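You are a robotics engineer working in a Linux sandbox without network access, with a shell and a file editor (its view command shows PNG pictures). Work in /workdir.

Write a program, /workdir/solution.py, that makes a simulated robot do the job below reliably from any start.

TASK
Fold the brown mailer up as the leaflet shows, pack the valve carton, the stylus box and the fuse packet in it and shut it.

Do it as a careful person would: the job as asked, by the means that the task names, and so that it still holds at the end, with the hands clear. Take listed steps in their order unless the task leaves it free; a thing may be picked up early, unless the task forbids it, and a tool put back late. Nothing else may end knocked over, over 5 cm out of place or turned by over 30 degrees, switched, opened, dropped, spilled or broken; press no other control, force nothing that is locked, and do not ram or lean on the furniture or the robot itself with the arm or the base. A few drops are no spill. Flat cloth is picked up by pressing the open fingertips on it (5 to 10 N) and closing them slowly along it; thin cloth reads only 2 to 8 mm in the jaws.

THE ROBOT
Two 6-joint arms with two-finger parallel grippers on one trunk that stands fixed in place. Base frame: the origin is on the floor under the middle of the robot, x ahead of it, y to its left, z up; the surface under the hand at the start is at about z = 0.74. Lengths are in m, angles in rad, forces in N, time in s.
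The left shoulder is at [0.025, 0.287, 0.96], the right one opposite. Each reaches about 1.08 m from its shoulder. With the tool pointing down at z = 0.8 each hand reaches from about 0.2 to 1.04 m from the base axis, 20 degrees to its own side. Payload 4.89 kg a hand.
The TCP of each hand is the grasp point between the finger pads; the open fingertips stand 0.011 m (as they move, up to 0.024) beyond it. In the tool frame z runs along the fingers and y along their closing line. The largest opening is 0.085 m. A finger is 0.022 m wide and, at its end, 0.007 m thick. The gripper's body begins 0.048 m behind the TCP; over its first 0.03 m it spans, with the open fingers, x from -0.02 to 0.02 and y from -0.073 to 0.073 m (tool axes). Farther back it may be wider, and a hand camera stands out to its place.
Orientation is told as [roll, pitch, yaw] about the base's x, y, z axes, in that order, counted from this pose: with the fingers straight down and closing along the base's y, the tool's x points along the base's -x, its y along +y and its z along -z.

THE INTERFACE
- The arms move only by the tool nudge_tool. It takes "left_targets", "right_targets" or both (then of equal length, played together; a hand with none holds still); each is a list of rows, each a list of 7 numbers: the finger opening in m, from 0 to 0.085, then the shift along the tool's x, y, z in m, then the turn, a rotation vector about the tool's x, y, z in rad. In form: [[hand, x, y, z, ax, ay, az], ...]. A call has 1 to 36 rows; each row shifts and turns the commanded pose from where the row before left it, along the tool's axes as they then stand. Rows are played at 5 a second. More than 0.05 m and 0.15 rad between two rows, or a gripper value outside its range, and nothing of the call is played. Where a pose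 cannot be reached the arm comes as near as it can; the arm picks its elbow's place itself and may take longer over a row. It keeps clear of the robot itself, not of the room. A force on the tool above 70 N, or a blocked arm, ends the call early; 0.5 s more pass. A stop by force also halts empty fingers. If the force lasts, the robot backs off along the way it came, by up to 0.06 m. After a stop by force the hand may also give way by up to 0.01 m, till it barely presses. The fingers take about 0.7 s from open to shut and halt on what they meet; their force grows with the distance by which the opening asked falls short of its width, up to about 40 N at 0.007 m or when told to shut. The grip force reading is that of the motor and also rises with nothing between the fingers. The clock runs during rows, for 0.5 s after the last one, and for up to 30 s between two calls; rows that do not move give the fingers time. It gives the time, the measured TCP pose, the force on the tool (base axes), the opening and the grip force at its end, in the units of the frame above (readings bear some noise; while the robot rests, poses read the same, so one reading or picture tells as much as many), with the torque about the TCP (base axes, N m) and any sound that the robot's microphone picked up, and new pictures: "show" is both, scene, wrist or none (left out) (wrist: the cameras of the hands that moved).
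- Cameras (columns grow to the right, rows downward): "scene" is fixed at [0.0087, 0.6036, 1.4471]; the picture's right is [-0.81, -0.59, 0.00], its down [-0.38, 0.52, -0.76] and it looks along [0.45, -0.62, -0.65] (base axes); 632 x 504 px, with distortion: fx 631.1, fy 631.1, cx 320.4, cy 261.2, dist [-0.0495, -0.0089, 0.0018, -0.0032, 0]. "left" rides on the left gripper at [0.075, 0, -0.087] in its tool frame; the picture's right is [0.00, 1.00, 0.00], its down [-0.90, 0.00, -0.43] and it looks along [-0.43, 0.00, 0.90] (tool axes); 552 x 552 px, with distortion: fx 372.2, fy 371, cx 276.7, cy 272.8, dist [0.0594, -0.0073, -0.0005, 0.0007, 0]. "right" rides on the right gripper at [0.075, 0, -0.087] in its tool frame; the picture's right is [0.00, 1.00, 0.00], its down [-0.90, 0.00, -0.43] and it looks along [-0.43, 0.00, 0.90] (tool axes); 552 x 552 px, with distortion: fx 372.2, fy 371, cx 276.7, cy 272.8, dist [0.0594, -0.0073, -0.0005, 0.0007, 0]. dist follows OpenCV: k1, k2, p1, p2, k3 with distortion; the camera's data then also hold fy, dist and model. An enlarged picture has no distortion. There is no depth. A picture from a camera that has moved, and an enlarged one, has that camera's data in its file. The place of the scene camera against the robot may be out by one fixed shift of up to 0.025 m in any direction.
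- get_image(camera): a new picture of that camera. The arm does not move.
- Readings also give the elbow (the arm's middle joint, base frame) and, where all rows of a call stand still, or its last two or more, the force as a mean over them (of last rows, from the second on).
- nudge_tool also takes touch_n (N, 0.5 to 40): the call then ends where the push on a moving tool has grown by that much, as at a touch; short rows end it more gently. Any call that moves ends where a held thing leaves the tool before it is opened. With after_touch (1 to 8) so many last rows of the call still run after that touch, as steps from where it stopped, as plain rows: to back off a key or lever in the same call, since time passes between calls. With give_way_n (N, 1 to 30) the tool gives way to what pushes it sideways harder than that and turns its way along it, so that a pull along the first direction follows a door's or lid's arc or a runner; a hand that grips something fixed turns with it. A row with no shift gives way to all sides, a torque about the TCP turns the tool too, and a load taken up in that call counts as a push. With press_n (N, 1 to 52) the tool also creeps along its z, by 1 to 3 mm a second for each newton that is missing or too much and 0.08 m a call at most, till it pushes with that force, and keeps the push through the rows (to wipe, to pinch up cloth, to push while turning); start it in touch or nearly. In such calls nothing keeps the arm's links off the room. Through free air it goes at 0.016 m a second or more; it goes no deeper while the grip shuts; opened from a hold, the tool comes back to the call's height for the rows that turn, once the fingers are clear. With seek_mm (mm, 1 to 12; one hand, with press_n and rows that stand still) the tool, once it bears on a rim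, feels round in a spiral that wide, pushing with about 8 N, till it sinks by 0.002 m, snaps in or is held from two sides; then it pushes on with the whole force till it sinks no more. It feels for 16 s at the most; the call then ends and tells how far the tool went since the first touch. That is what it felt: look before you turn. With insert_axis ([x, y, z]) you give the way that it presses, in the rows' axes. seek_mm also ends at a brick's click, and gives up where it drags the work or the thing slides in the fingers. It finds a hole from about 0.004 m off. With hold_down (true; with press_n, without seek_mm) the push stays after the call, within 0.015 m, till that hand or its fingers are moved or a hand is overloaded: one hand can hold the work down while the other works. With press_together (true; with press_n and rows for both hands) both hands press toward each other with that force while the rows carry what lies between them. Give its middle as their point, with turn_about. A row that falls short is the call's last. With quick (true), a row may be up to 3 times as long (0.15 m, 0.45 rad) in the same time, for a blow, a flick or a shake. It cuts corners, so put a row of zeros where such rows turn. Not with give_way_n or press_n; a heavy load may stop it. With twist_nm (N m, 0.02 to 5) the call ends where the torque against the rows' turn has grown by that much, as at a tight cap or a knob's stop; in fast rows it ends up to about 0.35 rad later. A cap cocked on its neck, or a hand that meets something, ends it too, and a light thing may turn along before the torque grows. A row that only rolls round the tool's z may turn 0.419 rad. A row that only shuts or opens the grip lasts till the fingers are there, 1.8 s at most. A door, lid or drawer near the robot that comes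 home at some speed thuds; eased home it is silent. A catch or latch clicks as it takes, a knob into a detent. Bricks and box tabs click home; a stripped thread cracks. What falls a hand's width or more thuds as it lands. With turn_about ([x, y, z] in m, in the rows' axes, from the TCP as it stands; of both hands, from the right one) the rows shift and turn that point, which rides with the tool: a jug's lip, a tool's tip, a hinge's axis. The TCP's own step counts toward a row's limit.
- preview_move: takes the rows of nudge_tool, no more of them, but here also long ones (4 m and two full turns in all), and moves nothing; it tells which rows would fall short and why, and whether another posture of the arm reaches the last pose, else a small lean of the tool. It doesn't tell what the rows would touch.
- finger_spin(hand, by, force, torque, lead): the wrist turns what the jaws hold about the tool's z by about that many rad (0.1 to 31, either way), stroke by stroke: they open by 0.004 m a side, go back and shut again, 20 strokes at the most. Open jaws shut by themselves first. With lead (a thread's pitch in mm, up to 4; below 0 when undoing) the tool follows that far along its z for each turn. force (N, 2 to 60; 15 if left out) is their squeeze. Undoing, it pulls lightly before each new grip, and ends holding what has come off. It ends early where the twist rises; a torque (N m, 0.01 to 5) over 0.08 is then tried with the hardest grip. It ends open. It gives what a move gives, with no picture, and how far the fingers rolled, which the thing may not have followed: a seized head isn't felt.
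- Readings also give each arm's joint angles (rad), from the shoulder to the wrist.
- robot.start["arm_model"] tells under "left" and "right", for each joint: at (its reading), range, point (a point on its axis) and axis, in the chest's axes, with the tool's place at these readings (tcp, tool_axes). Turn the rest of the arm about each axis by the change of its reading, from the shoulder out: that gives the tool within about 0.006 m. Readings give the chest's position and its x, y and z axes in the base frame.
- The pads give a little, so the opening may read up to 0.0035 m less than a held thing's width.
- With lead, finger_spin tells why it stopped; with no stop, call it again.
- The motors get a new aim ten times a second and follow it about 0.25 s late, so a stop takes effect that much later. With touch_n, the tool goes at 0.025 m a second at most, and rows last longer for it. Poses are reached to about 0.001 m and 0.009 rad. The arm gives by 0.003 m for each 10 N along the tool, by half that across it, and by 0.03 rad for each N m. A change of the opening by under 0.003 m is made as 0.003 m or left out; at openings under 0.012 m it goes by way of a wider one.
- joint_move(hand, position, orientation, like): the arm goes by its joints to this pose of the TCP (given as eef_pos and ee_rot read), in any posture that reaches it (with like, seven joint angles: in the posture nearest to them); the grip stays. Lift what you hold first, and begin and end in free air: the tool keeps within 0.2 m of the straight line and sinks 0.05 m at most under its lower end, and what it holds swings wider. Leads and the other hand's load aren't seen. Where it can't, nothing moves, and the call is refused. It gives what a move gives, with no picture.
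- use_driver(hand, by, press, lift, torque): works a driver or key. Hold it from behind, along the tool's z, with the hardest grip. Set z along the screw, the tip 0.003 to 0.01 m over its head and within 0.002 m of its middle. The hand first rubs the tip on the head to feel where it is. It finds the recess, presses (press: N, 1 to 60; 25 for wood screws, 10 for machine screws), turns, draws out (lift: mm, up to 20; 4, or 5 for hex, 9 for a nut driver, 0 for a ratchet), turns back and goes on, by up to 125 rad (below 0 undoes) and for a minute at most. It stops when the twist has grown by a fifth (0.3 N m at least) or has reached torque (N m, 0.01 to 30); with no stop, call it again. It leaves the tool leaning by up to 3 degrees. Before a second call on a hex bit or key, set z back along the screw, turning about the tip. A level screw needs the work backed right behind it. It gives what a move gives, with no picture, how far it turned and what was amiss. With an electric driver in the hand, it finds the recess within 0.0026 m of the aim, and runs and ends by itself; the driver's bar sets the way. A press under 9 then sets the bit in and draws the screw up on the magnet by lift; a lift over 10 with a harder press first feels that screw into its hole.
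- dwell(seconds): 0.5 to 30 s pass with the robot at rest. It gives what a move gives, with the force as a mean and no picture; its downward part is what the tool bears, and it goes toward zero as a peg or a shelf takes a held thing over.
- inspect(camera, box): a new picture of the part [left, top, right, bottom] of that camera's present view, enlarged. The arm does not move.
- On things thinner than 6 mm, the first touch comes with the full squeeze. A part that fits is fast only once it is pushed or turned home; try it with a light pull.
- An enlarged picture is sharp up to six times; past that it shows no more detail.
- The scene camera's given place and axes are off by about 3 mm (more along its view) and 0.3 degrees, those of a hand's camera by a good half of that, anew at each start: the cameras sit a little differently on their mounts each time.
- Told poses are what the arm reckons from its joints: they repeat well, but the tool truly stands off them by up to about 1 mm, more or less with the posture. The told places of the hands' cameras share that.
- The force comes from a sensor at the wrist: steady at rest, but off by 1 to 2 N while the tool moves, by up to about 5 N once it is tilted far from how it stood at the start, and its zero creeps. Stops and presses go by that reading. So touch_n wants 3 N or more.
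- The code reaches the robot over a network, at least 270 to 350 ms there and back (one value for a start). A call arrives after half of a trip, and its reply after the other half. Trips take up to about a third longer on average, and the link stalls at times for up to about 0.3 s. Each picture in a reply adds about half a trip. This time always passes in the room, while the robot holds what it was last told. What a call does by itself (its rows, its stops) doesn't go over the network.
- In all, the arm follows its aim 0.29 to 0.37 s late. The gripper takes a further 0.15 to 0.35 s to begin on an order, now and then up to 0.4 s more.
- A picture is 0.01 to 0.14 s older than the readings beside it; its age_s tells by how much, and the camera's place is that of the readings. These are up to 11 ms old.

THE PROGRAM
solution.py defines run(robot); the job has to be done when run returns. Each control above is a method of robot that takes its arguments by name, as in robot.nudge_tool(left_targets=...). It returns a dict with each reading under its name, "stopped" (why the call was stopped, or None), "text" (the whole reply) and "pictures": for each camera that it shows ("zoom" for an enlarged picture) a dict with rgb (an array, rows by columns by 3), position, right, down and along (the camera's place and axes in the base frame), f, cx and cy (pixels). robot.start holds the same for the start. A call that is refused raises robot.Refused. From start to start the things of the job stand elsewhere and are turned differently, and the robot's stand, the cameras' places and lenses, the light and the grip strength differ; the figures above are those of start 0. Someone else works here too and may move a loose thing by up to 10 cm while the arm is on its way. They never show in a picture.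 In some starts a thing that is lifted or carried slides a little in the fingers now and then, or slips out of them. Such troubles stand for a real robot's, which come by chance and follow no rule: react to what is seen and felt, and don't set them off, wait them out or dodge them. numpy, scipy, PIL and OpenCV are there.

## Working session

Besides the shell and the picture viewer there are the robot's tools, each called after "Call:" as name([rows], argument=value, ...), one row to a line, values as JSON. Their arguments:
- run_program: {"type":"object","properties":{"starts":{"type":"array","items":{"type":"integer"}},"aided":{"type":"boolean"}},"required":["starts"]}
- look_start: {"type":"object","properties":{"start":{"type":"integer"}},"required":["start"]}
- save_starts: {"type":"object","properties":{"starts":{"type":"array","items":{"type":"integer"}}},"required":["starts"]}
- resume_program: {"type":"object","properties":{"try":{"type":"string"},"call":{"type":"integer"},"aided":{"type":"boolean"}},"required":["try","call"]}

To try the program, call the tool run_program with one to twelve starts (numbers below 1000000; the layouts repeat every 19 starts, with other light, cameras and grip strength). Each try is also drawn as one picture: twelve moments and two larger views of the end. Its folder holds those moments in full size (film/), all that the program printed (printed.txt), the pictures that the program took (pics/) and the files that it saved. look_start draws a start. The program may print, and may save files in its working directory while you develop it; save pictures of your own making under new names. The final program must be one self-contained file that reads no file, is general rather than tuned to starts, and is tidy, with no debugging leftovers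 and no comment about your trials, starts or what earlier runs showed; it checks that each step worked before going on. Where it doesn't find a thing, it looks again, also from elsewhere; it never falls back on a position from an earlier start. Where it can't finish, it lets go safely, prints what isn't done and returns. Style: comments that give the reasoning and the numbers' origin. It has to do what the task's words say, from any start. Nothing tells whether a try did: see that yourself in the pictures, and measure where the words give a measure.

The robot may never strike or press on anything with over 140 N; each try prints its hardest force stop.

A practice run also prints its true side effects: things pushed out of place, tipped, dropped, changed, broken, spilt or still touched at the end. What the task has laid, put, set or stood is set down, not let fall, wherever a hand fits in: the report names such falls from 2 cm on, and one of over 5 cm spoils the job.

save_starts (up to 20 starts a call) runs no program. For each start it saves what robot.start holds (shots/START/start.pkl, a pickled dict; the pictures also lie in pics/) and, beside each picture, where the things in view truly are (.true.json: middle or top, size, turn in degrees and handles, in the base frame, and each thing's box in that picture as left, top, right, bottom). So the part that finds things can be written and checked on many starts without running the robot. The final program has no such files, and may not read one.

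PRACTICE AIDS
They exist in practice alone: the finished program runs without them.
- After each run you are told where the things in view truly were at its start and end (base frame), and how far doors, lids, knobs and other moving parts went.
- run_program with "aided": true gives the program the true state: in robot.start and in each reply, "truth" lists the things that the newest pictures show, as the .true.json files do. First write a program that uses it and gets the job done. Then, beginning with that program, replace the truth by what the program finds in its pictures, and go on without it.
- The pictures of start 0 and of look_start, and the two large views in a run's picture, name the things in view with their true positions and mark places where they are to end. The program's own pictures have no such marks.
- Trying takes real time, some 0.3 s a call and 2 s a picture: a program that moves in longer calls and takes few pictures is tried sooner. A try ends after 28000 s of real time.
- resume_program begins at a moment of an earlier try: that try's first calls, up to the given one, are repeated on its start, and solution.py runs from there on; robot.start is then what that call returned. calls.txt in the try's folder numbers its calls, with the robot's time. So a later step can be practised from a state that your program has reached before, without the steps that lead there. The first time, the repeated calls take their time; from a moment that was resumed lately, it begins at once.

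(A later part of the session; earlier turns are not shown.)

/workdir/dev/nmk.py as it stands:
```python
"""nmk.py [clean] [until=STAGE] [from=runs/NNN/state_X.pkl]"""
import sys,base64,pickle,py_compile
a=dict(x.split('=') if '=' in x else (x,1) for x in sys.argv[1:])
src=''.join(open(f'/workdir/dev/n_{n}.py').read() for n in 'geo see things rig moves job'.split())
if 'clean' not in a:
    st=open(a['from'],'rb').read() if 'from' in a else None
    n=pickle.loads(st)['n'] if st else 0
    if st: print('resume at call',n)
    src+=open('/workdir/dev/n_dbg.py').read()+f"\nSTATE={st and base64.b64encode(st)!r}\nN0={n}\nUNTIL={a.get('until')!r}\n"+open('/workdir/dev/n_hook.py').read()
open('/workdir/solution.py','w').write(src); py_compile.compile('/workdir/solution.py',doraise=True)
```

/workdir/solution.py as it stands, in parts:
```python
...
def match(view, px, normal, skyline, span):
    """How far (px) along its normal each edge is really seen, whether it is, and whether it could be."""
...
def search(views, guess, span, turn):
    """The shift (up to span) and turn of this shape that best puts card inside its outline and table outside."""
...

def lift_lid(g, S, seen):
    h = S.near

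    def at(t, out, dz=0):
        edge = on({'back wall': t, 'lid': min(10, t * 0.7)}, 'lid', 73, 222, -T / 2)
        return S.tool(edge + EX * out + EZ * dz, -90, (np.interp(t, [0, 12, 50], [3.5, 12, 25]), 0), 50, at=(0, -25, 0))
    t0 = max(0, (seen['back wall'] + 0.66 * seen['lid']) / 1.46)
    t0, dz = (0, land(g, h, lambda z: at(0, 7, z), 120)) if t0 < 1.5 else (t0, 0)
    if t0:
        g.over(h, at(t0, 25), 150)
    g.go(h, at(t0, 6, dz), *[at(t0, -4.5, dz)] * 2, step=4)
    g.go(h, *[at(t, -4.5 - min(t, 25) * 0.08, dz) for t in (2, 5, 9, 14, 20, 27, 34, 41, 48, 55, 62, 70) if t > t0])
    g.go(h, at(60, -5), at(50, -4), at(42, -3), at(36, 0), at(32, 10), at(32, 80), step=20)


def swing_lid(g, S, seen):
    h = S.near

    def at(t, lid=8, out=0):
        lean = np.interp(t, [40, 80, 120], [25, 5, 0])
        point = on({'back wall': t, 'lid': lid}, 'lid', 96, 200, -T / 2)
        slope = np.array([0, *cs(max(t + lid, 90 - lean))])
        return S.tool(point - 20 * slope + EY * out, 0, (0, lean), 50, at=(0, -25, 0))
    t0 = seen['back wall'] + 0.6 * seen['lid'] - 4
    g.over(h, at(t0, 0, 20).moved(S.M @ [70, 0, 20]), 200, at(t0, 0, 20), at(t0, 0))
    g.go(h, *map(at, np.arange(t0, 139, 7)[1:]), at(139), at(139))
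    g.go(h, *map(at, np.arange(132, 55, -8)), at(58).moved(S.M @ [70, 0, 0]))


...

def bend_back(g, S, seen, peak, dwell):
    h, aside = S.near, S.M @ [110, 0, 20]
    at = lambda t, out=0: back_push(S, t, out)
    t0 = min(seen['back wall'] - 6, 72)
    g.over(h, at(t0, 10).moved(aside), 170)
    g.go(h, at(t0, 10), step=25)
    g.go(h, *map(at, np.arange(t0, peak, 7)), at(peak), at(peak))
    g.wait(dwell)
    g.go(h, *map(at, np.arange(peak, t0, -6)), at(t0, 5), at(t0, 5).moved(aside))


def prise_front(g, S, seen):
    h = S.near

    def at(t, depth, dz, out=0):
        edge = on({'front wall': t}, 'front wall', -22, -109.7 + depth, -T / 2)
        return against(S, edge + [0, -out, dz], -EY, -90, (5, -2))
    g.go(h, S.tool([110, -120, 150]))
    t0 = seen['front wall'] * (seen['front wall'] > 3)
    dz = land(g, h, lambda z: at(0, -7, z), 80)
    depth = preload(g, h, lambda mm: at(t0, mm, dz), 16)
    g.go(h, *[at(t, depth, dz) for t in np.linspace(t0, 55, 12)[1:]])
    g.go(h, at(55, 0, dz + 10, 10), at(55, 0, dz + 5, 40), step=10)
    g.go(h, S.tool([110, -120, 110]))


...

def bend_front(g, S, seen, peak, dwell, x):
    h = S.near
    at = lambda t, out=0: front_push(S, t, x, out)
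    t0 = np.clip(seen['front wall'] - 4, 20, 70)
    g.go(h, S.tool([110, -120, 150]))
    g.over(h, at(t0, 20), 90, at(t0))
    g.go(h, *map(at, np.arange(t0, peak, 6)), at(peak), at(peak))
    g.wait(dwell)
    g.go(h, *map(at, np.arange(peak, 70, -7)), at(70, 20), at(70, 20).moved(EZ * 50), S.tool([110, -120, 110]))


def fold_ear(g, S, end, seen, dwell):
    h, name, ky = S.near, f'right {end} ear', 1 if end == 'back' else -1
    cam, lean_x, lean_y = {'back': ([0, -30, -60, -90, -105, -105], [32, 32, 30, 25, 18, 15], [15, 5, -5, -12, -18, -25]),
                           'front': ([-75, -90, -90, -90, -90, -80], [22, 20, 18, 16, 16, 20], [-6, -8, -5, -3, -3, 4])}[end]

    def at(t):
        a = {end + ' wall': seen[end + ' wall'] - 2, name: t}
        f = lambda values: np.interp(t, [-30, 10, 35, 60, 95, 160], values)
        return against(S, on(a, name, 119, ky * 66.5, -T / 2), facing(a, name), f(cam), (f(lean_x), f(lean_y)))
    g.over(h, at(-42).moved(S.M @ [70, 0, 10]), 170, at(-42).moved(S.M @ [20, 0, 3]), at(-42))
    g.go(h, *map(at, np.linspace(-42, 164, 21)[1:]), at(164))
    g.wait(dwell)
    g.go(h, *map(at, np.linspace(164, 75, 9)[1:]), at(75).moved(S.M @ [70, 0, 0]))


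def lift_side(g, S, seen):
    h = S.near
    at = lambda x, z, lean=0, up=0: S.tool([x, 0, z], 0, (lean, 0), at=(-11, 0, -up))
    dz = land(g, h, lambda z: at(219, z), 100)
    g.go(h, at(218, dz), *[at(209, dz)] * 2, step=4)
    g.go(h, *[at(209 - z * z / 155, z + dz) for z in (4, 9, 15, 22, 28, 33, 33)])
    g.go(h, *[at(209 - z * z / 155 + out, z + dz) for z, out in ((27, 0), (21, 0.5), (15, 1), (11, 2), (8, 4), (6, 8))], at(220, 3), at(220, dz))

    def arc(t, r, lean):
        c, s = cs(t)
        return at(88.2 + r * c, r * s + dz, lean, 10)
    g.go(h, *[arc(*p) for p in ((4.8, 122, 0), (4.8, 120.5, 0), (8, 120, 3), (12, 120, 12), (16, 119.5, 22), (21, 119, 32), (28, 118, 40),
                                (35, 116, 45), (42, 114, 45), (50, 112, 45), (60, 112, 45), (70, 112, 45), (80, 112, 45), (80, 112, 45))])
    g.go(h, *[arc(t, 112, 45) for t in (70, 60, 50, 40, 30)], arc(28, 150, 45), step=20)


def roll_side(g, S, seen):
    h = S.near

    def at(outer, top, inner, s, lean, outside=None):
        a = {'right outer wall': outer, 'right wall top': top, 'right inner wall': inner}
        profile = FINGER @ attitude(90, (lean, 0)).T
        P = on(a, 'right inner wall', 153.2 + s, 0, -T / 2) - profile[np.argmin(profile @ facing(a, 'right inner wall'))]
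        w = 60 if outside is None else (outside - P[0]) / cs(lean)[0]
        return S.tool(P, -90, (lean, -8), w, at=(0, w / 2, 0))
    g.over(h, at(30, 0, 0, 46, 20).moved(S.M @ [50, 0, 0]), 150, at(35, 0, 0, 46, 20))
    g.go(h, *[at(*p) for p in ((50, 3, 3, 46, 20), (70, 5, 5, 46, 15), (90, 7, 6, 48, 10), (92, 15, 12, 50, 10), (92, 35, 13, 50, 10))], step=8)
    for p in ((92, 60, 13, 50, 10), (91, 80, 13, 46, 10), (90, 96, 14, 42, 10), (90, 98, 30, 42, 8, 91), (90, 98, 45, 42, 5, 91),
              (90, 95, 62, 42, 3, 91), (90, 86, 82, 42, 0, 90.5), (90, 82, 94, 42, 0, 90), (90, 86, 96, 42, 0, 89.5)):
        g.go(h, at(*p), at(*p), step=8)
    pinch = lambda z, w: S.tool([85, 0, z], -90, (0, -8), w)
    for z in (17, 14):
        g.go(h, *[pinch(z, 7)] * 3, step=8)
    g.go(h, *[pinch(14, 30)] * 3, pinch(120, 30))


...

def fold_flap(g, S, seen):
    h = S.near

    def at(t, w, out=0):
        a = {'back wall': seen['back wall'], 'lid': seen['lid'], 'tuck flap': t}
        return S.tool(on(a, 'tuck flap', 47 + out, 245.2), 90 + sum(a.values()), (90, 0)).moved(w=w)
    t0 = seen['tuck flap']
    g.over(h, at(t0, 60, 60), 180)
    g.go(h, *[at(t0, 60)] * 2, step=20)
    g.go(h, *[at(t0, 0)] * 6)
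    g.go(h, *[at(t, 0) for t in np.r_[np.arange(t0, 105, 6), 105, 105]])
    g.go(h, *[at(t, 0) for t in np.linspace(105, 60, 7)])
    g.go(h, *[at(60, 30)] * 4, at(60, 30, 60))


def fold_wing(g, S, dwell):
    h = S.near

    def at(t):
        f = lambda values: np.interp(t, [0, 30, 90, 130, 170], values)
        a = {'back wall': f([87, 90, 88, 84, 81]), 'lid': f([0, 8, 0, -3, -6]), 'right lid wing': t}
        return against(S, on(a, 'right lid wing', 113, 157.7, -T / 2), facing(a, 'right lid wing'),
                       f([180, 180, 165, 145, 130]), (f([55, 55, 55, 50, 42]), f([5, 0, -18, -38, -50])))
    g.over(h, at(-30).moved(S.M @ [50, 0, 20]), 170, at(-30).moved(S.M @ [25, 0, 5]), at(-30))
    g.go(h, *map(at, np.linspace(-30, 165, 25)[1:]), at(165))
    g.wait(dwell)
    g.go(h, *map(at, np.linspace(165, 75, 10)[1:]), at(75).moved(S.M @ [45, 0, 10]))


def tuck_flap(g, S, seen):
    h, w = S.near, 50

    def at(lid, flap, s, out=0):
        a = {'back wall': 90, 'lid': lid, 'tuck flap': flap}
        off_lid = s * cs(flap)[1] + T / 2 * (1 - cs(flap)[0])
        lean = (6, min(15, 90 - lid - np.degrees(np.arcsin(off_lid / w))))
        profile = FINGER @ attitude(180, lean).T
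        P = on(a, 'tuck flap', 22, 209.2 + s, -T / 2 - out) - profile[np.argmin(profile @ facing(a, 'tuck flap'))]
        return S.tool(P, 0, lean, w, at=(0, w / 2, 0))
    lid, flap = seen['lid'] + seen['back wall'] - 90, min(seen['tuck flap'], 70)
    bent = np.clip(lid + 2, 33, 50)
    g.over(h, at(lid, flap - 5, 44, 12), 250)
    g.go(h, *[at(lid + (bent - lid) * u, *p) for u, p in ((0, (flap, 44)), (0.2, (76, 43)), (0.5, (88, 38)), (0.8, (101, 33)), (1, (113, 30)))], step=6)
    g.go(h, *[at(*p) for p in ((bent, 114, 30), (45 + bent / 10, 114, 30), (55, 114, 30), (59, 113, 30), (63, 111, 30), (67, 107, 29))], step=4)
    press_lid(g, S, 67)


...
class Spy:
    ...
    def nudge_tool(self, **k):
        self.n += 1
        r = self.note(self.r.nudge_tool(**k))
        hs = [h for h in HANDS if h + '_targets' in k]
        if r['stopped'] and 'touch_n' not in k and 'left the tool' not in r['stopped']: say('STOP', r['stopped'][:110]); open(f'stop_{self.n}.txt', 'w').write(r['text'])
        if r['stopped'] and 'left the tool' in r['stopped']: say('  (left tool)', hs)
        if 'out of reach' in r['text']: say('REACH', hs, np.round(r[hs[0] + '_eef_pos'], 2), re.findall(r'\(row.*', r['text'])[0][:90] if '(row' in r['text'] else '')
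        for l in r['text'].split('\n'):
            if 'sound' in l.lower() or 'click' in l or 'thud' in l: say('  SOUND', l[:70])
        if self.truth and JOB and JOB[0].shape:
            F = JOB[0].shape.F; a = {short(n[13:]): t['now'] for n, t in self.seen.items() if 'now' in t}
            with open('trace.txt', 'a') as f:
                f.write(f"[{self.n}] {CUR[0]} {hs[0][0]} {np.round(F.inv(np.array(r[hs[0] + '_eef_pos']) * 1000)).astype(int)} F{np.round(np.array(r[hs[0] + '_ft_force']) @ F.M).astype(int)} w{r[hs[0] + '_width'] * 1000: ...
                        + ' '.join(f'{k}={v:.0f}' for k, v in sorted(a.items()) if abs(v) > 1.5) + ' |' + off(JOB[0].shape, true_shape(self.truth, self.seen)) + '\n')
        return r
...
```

View /workdir/runs/051_start21/film.png

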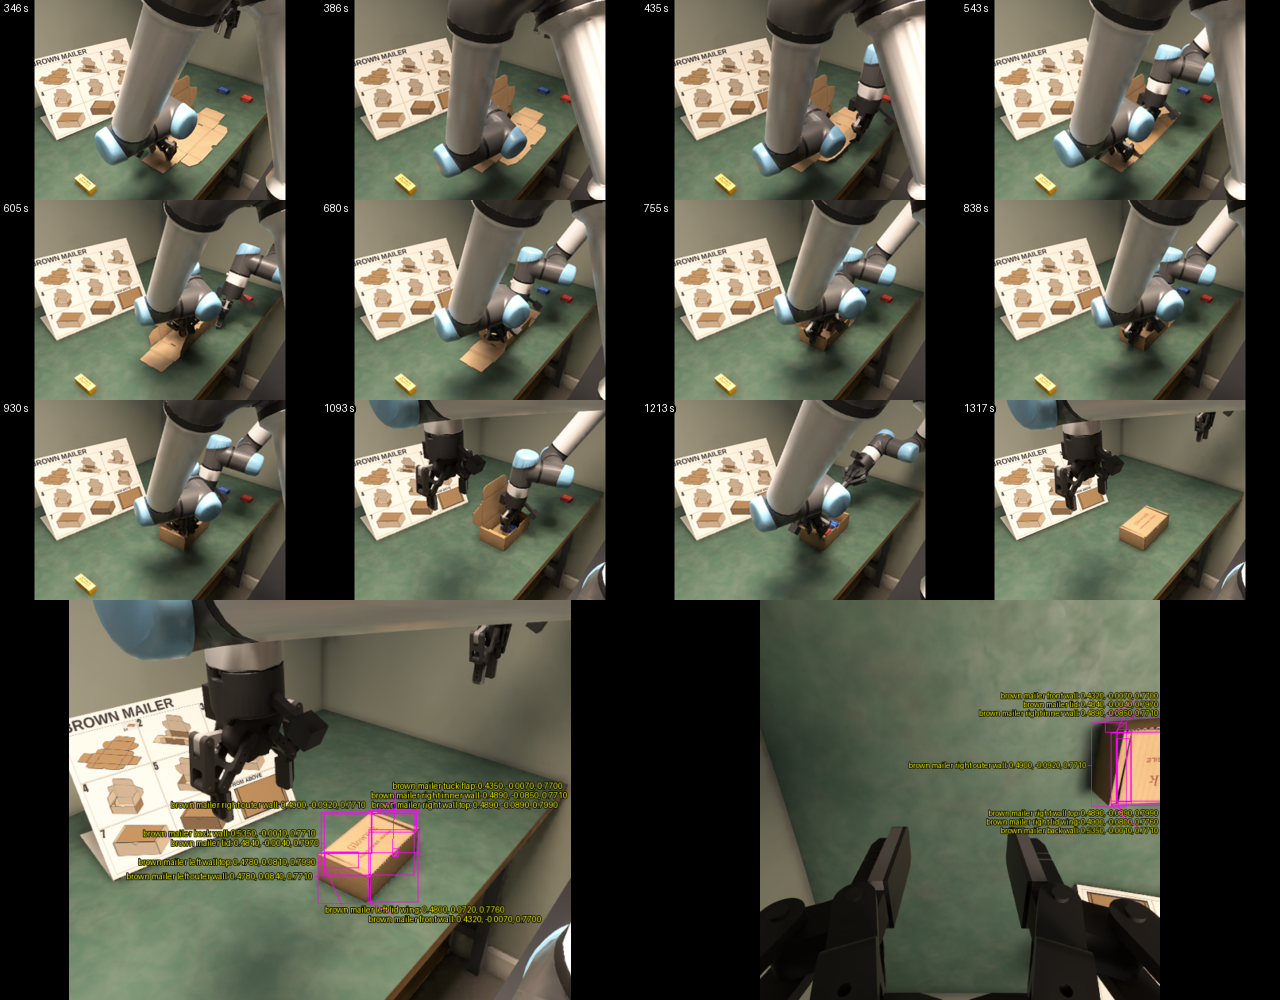

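```bash
cd /workdir; cat > dev/sum.py <<'E'
"""sum.py runs/NNN_*: anomalies and key results of debug runs."""
import sys,re,numpy as np
for d in sys.argv[1:]:
    print('##',d); res=[]; err={'l':[],'r':[]}; worst=0
    for l in open(d+'/log.txt'):
        l=l.rstrip(); n=l.split(']')[0][1:]
        m=re.match(r'\[\d+\] (\S*) +([lr]) (?:err (\S+) )?(\d+)/(\d+)(.*)',l)
        if m:
            cur,h,e,f,ms,rest=m.groups(); worst=max(worst,int(ms)/max(int(f),1))
            if e:
                e=np.array(e.split(','),float); err[h].append(e)
                if np.abs(e[:2]).max()>3.3 or abs(e[2])>1.2: print('  ',l[:130])
            if 'UNSOUND' in rest: print('  ',l[:130])
            key={'lift_lid':'b','swing_lid':'b','bend_back':'b','prise_front':'f','bend_front':'f','fold_ear':'[LR][bf]e','lift_side':'[LR]out','seat':'[LR]out','fold_flap':'tuck','fold_wing':'[LR]w','press_lid':'lid','tuck_flap':'lid','roll_side':'[LR]out'}.get(cur)
            mv=re.search(r'moved (\S+)',rest)
            if key:
                c=[x for x in rest.split() if re.match(key+'=',x) and (cur not in('fold_ear','fold_wing','seat','lift_side') or x[0]==h.upper())]
                res.append(cur[:4]+':'+'/'.join(c)+(f' mv{mv[1]}' if mv else ''))
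            elif cur=='drag': res.append('drag'+(f' mv{mv[1]}' if mv else ''))
            elif mv and max(abs(float(v)) for v in mv[1].split(','))>5: res.append(f'[{n}]MOVED{mv[1]}')
        elif '==' in l: res.append('|'+n+(' '+' '.join(l.split('[')[-1].replace('.','').replace(']','').split()) if 'raise' in l or 'fill' in l else ''))
        elif 'preload' in l and 'STUCK' not in l or ' seat ' in l: res.append(l.split()[1][:2]+l.split()[2])
        elif 'click' in l: res.append('click')
        elif 'packed' in l: res.append(re.sub(r'array|[\[\]\(\)]|\.|packed',' ',l.split(']',1)[1]).replace(' ,',',').replace('  ',' ').replace('  ',' ').replace(', ',',').replace('  ',' '))
        elif 'left tool' in l: pass
        else: print('  ',l[:150])
    print(' '.join(res))
    print('  err',{h:(np.round(np.median(v,0),1).tolist()) for h,v in err.items() if v},'miss',round(worst,2))
E
python dev/sum.py runs/050_start21 | tail -3; python dev/nmk.py; cp solution.py dev/dbg_ok_051.py
```

```text
   [414] FAILED the flap is not tucked in
|94 466 -3 -89 pris:f=2(0) mv-0,6,0 pr5.8 pris:f=23(23) bend:f=89(88) mv-0,6,2 |143 fold:Rbe=95(93) fold:Rfe=90(87) fold:Lfe=-19(-13)/Lbe=96(92) fold:Lfe=98(92) |182 bend:b=85(89) lift:Lout=42(36) click se60.7 seat:Lout=89(90) mv1,4,1 se60.9 seat:Lout=91(90) se61.1 seat:Lout=90(90) lift:Rout=35(37) click se61.5 seat:Rout=90(90) se61.6 seat:Rout=90(90) |305 482 -4 -87  valve -28 7 -26,9,15 ,1,0   valve -55 6 -53,9,15 ,0,0   stylu 25 -0 24,-0,12 ,0,0   stylu 50 -0 51,-1,12 ,-1,0   fuse -4 2 -5,2,11 ,0,0  |356 fold:tuck=61(55) fold:Rw=94(92) fold:Lw=95(91) tuck:lid=32(27) tuck:lid=42(41) tuck:lid=45(43)
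  err {'l': [0.0, -2.7, 0.1], 'r': [0.4, 1.1, 0.3]} miss 0.29
```

```bash
cd /workdir; ls dev; wc -l dev/n_*.py; cat dev/n_job.py
```

```text
aid.py
base.py
box.py
cam.py
coll.py
collmm.py
dbg_ok_051.py
e1.py
e2.py
e3.py
e4.py
e5.py
ed.py
f1.py
f2.py
f3.py
g1.py
g2.py
g3.py
g4.py
h1.py
h2.py
h3.py
i1.py
i2.py
i3.py
i4.py
j1.py
j2.py
j3.py
j4.py
j5.py
k1.py
k2.py
k3.py
lay.py
lib.py
lib_old.py
m1.py
mech_ok_041.py
mk.sh
model.py
n_dbg.py
n_geo.py
n_hook.py
n_job.py
n_moves.py
n_rig.py
n_see.py
n_things.py
nmk.py
noff.sh
o1.py
off.sh
p1.py
panels.py
rig.py
sum.py
t1.py
tile.py
   44 dev/n_dbg.py
  136 dev/n_geo.py
  108 dev/n_hook.py
  384 dev/n_job.py
  251 dev/n_moves.py
  109 dev/n_rig.py
  171 dev/n_see.py
   93 dev/n_things.py
 1296 total

BASE = Frame(0, 0, -90)
SIDE = {1: 'right', -1: 'left'}
HUB = (0, 40)
TRIES = 3


def sweep(name, low, high, step=12, **others):
    return [{name: a, **others} for a in range(low, high + 1, step)]


def side_wall(k):
    return [f'{SIDE[k]} {part}' for part in ('outer wall', 'wall top', 'inner wall')]


class Job:
    def __init__(self, robot):
        self.g = Rig(robot)
        self.error = {h: np.zeros(6) for h in HANDS}
        self.shape, self.slack, self.items, self.holder = None, {}, {}, None

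    # ---- looking

    def snap(self, poses):
        g, paths = self.g, {}
        for h, pose in poses.items():
            a = g.raised(g.cmd[h], min(130, pose.tips[2] - TABLE))
            paths[h] = g.path(h, [a, pose.moved(w=a.w)] + [pose] * (2 + 3 * (a.w < 80)))
        g.play(paths, roughly=True, show='wrist')
        for h in poses:
            g.trail[h] = [g.cmd[h]]
        return [View(g.last['pictures'][h], h).mount(self.error[h]) for h in poses]

    def rest(self, h):
        g = self.g
        a = g.raised(g.cmd[h], 130)
        g.go(h, a, BASE.side(1 if h == 'right' else -1).tool([300, 440, 300], w=a.w), roughly=True)

    def fit(self, views, guesses):
        starts = [Shape(self.shape.F, {**self.shape.angles, **guess}) for guess in guesses or [{}]]
        best = max((refine(views, s, self.slack) for s in starts), key=lambda s: s.score)
        if not best.sound:
            F = max((refine(views, search(views, s, 130, 30 if len(views) < 3 else 180), self.slack) for s in starts[::3]), key=lambda s: s.score).F
            best = max([best] + [refine(views, Shape(F, s.angles), self.slack) for s in starts], key=lambda s: s.score)
        for name in sorted(self.slack, key=self.slack.get, reverse=True):
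            if not best.sound:
                others = [Shape(best.F, {**best.angles, name: best[name] + d}) for d in (-30, -15, 15, 30)]
                best = max([best] + [refine(views, s, self.slack) for s in others], key=lambda s: s.score)
        return best

    def look(self, k, guesses=()):
        S, self.views = Frame(*self.shape.F.o[:2], -90, k), []
        self.slack = dict.fromkeys(self.slack, 2.5)
        for name in {name for guess in guesses for name in guess}:
            carried = CARRIES[list(PANELS).index(name)]
            self.slack.update({n: 12 for n, c in zip(PANELS, carried) if c})
        for point, lean, away in (((30, 10, 50), (22, 0), 320), ((40, 30, 50), (38, 8), 360), ((90, 0, 50), (12, 0), 420)):
            self.views.append(self.snap({S.near: S.gaze(point, -90, lean, away)})[0].without(self.g.pose(S.far)))
            shape = self.fit(self.views, guesses)
            if shape.sound:
                self.shape = shape
                return shape.F.side(k)
        raise Failed('the mailer cannot be made out')

    def survey(self, names):
        """High views of the whole table, and more of them while something is missing."""
        self.g.play({h: self.g.path(h, [self.g.raised(self.g.cmd[h], 380)]) for h in HANDS}, roughly=True)
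        views = []
        for batch in (((200, 700), (230, 400)), ((380, 560), (150, 540)), ((330, 800), (400, 420), (150, 340))):
            for x, y in batch:
                views += self.snap({SIDE[k]: BASE.side(k).gaze([x, y, 0], away=380) for k in SIDE})
            if not self.shape:
                blank = refine(views, search(views, Shape(Frame(480, 0, 0), {}), 240, 180), {})
                self.shape = blank if blank.sound else None
            if self.shape:
                found = {name: spot_item(views, name, self.shape) for name in names}
                if all(found.values()):
                    self.items.update(found)
                    return views
        raise Failed('not found: ' + (', '.join(n for n in names if not found[n]) if self.shape else 'the mailer'))

    def calibrate(self):
        for k, h in SIDE.items():
            self.rest(SIDE[-k])
            S, views = Frame(*self.shape.F.pt([*HUB, 0])[:2], -90, k), []
            for point, cam, lean, away in (((0, 0, 0), 180, (0, 0), 300), ((110, 0, 0), 180, (0, 0), 110), ((110, -40, 0), -90, (0, 0), 110),
                                           ((110, 0, 0), 0, (0, 0), 110), ((0, 0, 0), 0, (10, 0), 300), ((30, -30, 50), -90, (22, 0), 320)):
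                views += self.snap({h: S.gaze(point, cam, lean, away)})
            shape = refine(views, self.fit(views, ()), {}, error=np.array([2, 2, 2, 0.2, 0.2, 0.2]))
            if shape.sound:
                self.shape, self.error[h] = shape, shape.error

    # ---- the items

    def pick(self, name, lean):
        g = self.g
        for _ in range(2 * TRIES):
            item = self.items[name]
            k = 1 if item.at[1] < self.shape.F.o[1] else -1
            h = SIDE[k]
            self.rest(SIDE[-k])
            g.go(h, g.raised(g.cmd[h], 260))
            for away in (170, 330):
                item = spot_item(self.snap({h: Frame(*item.at, -90).gaze([0, 10, 0], away=away)}), name, self.shape)
                if item:
                    break
                item = self.items[name]
            else:
                self.survey([name])
                continue
            at = lambda z, w: item.frame().tool([0, 0, z], -90, (0, lean), w)
            self.items[name] = item
            width = item.size[1]
            g.go(h, at(110, 85), *[at(item.size[2] + 30, 85)] * 3, show='wrist')
            again = spot_item([View(g.last['pictures'][h], h).mount(self.error[h])], name, self.shape)
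            if not again or np.linalg.norm(again.at - item.at) > 12 or abs(wrap(again.yaw - item.yaw, 180)) > 15:
                self.items[name] = again or item
                continue
            self.items[name] = item = again
            g.go(h, *[at(item.size[2] + 12, width + 26)] * 2)
            if g.touch(h, at(5, width + 26), 8) < 3:
                g.go(h, *[at(5, width - 8)] * 6)
                if abs(g.width(h) - width + 1.5) < 4:
                    return h, item
            g.go(h, *[g.cmd[h].moved(w=width + 26)] * 4)
        raise Failed(f'the {name} cannot be picked up')

    def carry(self, h, width, *poses):
        self.g.go(h, *poses, step=30, carrying=True)
        if abs(self.g.width(h) - width + 1.5) > 5:
            raise Stuck('the grip is lost')

    def release(self, h, width):
        g = self.g
        a = g.pose(h).moved(w=width)
        g.go(h, *[a] * 5)
        g.go(h, a.moved(EZ * 30), step=10)

    def park(self, name, free, hub):
        g = self.g
        for _ in range(TRIES):
            h, item = self.pick(name, 0)
            ok = (free > 65) & (GRID[..., 1] * (1 if h == 'left' else -1) > 385) & (np.abs(GRID[..., 0] - 560) < 170)
            for other in self.items.values():
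                ok &= (other is item) | (np.linalg.norm(GRID[..., :2] - other.at, axis=-1) > 115)
            width = item.size[1]
            goal = Item(*min(GRID[ok][:, :2], key=lambda p: np.linalg.norm(p - item.at), default=item.at), 0, item.size)
            at = lambda thing, z: thing.frame().tool([0, 0, 5 + z], w=width - 8)
            try:
                self.carry(h, width, at(item, 30), at(goal, 30), at(goal, 14))
                g.touch(h, at(goal, -1.5), 8, carrying=True)
            except Stuck:
                self.items[name] = Item(*g.pose(h).tips[:2], 0, item.size)
                self.release(h, width + 20)
                continue
            self.release(h, width + 20)
            self.items[name] = goal
            return
        raise Failed(f'the {name} cannot be put aside')

    def pack(self, name, x, push):
        g = self.g
        for attempt in range(TRIES + 1):
            F = self.shape.F
            h, item = self.pick(name, -9)
            width, out = item.size[1], 150 if h == 'right' else -150
            at = lambda F, x, y, z: F.tool([x, y, 5 + z], -90, (0, -9), width - 8)
            try:
                self.carry(h, width, at(item.frame(), 0, 0, 30), at(F, 1.5 * out, 4, 30), at(F, out, -4, 30))
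                self.carry(h, width, at(F, out, -4, 72), at(F, x, 4, 72), at(F, x, 4, 72))
                left = g.touch(h, at(F, x, 4, T - 1.5), 8, carrying=True)
                if left > (8 if attempt < TRIES else 28):
                    self.carry(h, width, at(F, x, 4, 72), at(F, 1.7 * out, -4, 72), at(F, 1.7 * out, -4, 25))
                    g.touch(h, at(F, 1.7 * out, -4, -1.5), 8, carrying=True)
            except Stuck:
                pass
            self.items[name] = Item(*g.pose(h).tips[:2], 0, item.size)
            self.release(h, width + 6)
            if self.stow(name, h, width, push):
                return
        raise Failed(f'the {name} is not packed')

    def stow(self, name, h, width, push):
        """Whether the item lies in the mailer. It is pushed toward its side wall to leave room for the fingers."""
        g, k = self.g, 1 if h == 'right' else -1
        for attempt in range(TRIES):
            F = self.look(k).side(1)
            where = spot_packed(self.views[-1], name, F)
            if where is None:
                self.rest(h)
                F = self.look(-k).side(1)
                where = spot_packed(self.views[-1], name, F)
                self.rest(SIDE[-k])
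            if where is None or not push or push * where[0] > 58 - width / 2 or attempt == TRIES - 1:
                return where is not None
            at = lambda x, z: F.tool([x, np.clip(where[1], -5, 8), T + z], -90, (0, -9))
            start = np.clip(where[0] - push * (width / 2 + 22), -45, 45)
            g.go(h, g.cmd[h].moved(w=0))
            g.over(h, at(start, 32), 110, at(start, 32))
            if g.touch(h, at(start, 5), 6) < 3:
                g.touch(h, at(push * (54 - width), 5), 8)
                g.go(h, at(push * (46 - width), 5))

    # ---- folding

    def slide(self, hub):
        """Slides the mailer till its hub is there and its lid points away from the robot."""
        for _ in range(2 * TRIES):
            F = self.shape.F
            here, turn = F.pt([*HUB, 0])[:2], wrap(-90 - F.yaw)
            if abs(turn) < 4 and np.linalg.norm(here - hub) < 12:
                return
            strokes = []
            for left in ((-1, 1), (1, -1), (1, 1), (-1, -1)):
                askew = wrap(F.yaw + np.degrees(np.arctan2(67 * left[1], 141 * left[0])) - 90)
                if abs(askew) < 75:
                    part = np.clip(turn, -66 - askew, 66 - askew) if abs(turn) > 30 else turn
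                    strokes.append((part, {'left': left, 'right': (-left[0], -left[1])}))
            turn, corners = max(strokes, key=lambda s: abs(s[0]) - 0.1 * s[0] * np.prod(s[1]['left']))
            if self.shape['back wall'] > 20:
                corners = {'left': (-1, -1), 'right': (1, -1)}
            corner = (hub[0], here[1]) if hub[0] < here[0] else (here[0], hub[1])
            way = np.array([(*here, F.yaw), (*corner, F.yaw), (*hub, F.yaw), (*hub, F.yaw + turn)])
            way = np.vstack([np.linspace(a, b, 2 + int(np.linalg.norm((b - a) * [1, 1, 2.6]) / 10)) for a, b in zip(way, way[1:])])
            frames = [Frame(*(p[:2] - rot(EZ, p[2])[:2, :2] @ HUB), p[2]) for p in way]
            try:
                drag(self.g, frames, corners)
                self.shape.F = frames[-1]
            except Stuck:
                for h in HANDS:
                    self.g.let_go(h)
            self.rest('left')
            self.look(1)
        raise Failed('the mailer cannot be slid into place')

    def free_holder(self):
        if self.holder:
            self.g.let_go(self.holder)
            self.g.go(self.holder, self.g.raised(self.g.cmd[self.holder], 130))
            self.holder = None

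    def hold(self, k, place):
        """The far hand holds the mailer down, and the near one has seen that it is still where it was."""
        g, S, clear = self.g, self.shape.F.side(k), 25 if place == 'rim' else 68
        if self.holder == S.far and g.force(S.far)[2] > 20 and np.linalg.norm(g.pose(S.far).p - holding(S, place, 0).p) < 12:
            return
        self.free_holder()
        for _ in range(TRIES):
            if S.inv(g.cmd[S.far].p)[0] > -100:
                self.rest(S.far)
            S = self.look(k)
            self.holder = S.far
            try:
                g.over(S.far, holding(S, place, clear + 10), 110)
                S = self.look(k)
                land(g, S.far, lambda z: holding(S, place, z), 0, clear)
                g.press(S.far, 36, hold_down=True)
                if np.linalg.norm(self.look(k).o - S.o) < 6:
                    return
            except Stuck:
                pass
            self.free_holder()
        raise Failed('the mailer cannot be held down')

    def step(self, k, place, what, move, guesses, done):
        """Repeats the move, with a look after each go, till the mailer's shape shows that it worked."""
        for attempt in range(TRIES):
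            self.hold(k, place)
            S = self.shape.F.side(k)
            try:
                move(S, attempt)
            except Stuck:
                self.g.back_out(S.near)
            self.look(k, guesses)
            if done(self.shape):
                return
        raise Failed(what)

    def raise_back(self):
        g, wall = self.g, 'back wall'
        self.step(1, 'flat floor', 'the lid is not lifted', lambda S, n: lift_lid(g, S, self.shape),
                  sweep(wall, 0, 48, 8), lambda s: s[wall] > 22)
        self.step(1, 'side panel', 'the back wall is not raised', lambda S, n: swing_lid(g, S, self.shape),
                  sweep(wall, 30, 94, 8), lambda s: s[wall] > 60)
        self.step(1, 'side panel', 'the back wall does not stay up', lambda S, n: bend_back(g, S, self.shape, 157 + 2 * n, 60),
                  sweep(wall, 66, 98, 8), lambda s: s[wall] > 84)

    def raise_front(self):
        g, wall = self.g, 'front wall'
        self.step(1, 'front of floor', 'the front wall is not lifted', lambda S, n: prise_front(g, S, self.shape),
                  sweep(wall, 0, 48), lambda s: s[wall] > 19)
        self.step(1, 'side panel', 'the front wall does not stay up', lambda S, n: bend_front(g, S, self.shape, 152 + 2 * n, 60, -45),
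                  sweep(wall, 24, 108), lambda s: s[wall] > 83)

    def ears(self):
        for k in SIDE:
            for end in ('back', 'front'):
                ear = f'{SIDE[k]} {end} ear'
                self.step(k, 'floor', f'the {ear} is not folded in', lambda S, n: fold_ear(self.g, S, end, self.shape, 2 + 10 * n),
                          sweep(ear, -15, 120, 15), lambda s: s[ear] > 72)

    def sides(self):
        g = self.g
        self.step(-1, 'floor', 'the back wall does not stay up', lambda S, n: bend_back(g, S, self.shape, 96 + 3 * n, 10 * n),
                  sweep('back wall', 74, 90, 8), lambda s: s['back wall'] > 82)
        self.step(-1, 'floor', 'the front wall does not stay up', lambda S, n: bend_front(g, S, self.shape, 96 + 3 * n, 10 * n, 53),
                  sweep('front wall', 74, 90, 8), lambda s: s['front wall'] > 82)
        for k in (-1, 1):
            self.fold_side(k)
        self.free_holder()

    def fold_side(self, k):
        g, (outer, top, inner), heights = self.g, side_wall(k), [np.inf]
        self.step(k, 'floor', f'the {SIDE[k]} side is not lifted', lambda S, n: lift_side(g, S, self.shape),
                  sweep(outer, 0, 48), lambda s: s[outer] > 30)

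        def roll(S, n):
            roll_side(g, S, self.shape)
            heights.append(seat(g, S))
        self.step(k, 'floor', f'the {SIDE[k]} side is not rolled in', roll,
                  [dict(zip(side_wall(k), a)) for a in ((90, 90, 90), (40, 0, 0), (45, 50, 50), (45, 20, 70), (60, 60, 70))],
                  lambda s: s[outer] > 75 and heights[-1] < 64)
        locked = dict.fromkeys(side_wall(k) + [f'{SIDE[k]} back ear', f'{SIDE[k]} front ear'], 90)
        self.shape.angles.update(locked)
        self.slack = {name: slack for name, slack in self.slack.items() if name not in locked}

    def shut(self):
        g = self.g
        self.step(1, 'rim', 'the tuck flap is not folded', lambda S, n: fold_flap(g, S, self.shape),
                  sweep('tuck flap', 0, 84), lambda s: s['tuck flap'] > 42)
        for k in SIDE:
            wing = SIDE[k] + ' lid wing'
            self.step(k, 'rim', f'the {wing} is not folded', lambda S, n: fold_wing(g, S, 4 * n),
                      sweep(wing, -15, 120, 15), lambda s: s[wing] > 86)

        def close(S, n):
            if self.shape['lid'] < 62:
                return tuck_flap(g, S, self.shape)
            g.go(S.near, S.tool([22, -45, 170], 0, w=50))
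            press_lid(g, S, min(self.shape['lid'], 80) - 4, 40)
        self.step(-1, 'rim', 'the lid is not shut', close,
                  [{'lid': a, 'tuck flap': b} for a, b in ((0, 55), (20, 60), (35, 62), (50, 62), (66, 100), (78, 96), (91, 90))],
                  lambda s: s['lid'] + s['back wall'] > 175)

    def prepare(self):
        views = self.survey(SIZES)
        free, leaflet = map_room(views, self.shape, self.items.values())
        room = [x for x in range(370, 541, 5) if np.all(np.hypot(leaflet[:, 0] - x, leaflet[:, 1]) > 250)]
        hub = np.array([max(room, default=370), 0])
        self.calibrate()
        beyond = max(hub[0], self.shape.F.pt([*HUB, 0])[0]) + 285
        for name, item in sorted(self.items.items(), key=lambda i: -abs(i[1].at[1])):
            if abs(item.at[1]) < 375 and item.at[0] < beyond:
                self.park(name, free, hub)
        self.rest('left')
        self.look(1)
        self.slide(hub)

    def move_out(self):
        self.free_holder()
        if self.shape.F.o[0] < 450:
            self.slide(np.array([505, 0]))

    def fill(self):
        for name, x, push in (('valve carton', -27, -1), ('stylus box', 22, 1), ('fuse packet', -6, 0)):
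            self.pack(name, x, push)

    def clear(self):
        self.free_holder()
        for h in HANDS:
            self.rest(h)


STAGES = ('prepare', 'raise_back', 'move_out', 'raise_front', 'ears', 'sides', 'fill', 'shut')


def run(robot):
    job = Job(robot)
    try:
        for stage in STAGES:
            getattr(job, stage)()
    except (Failed, Stuck) as why:
        print('Not done:', why)
    job.clear()
```

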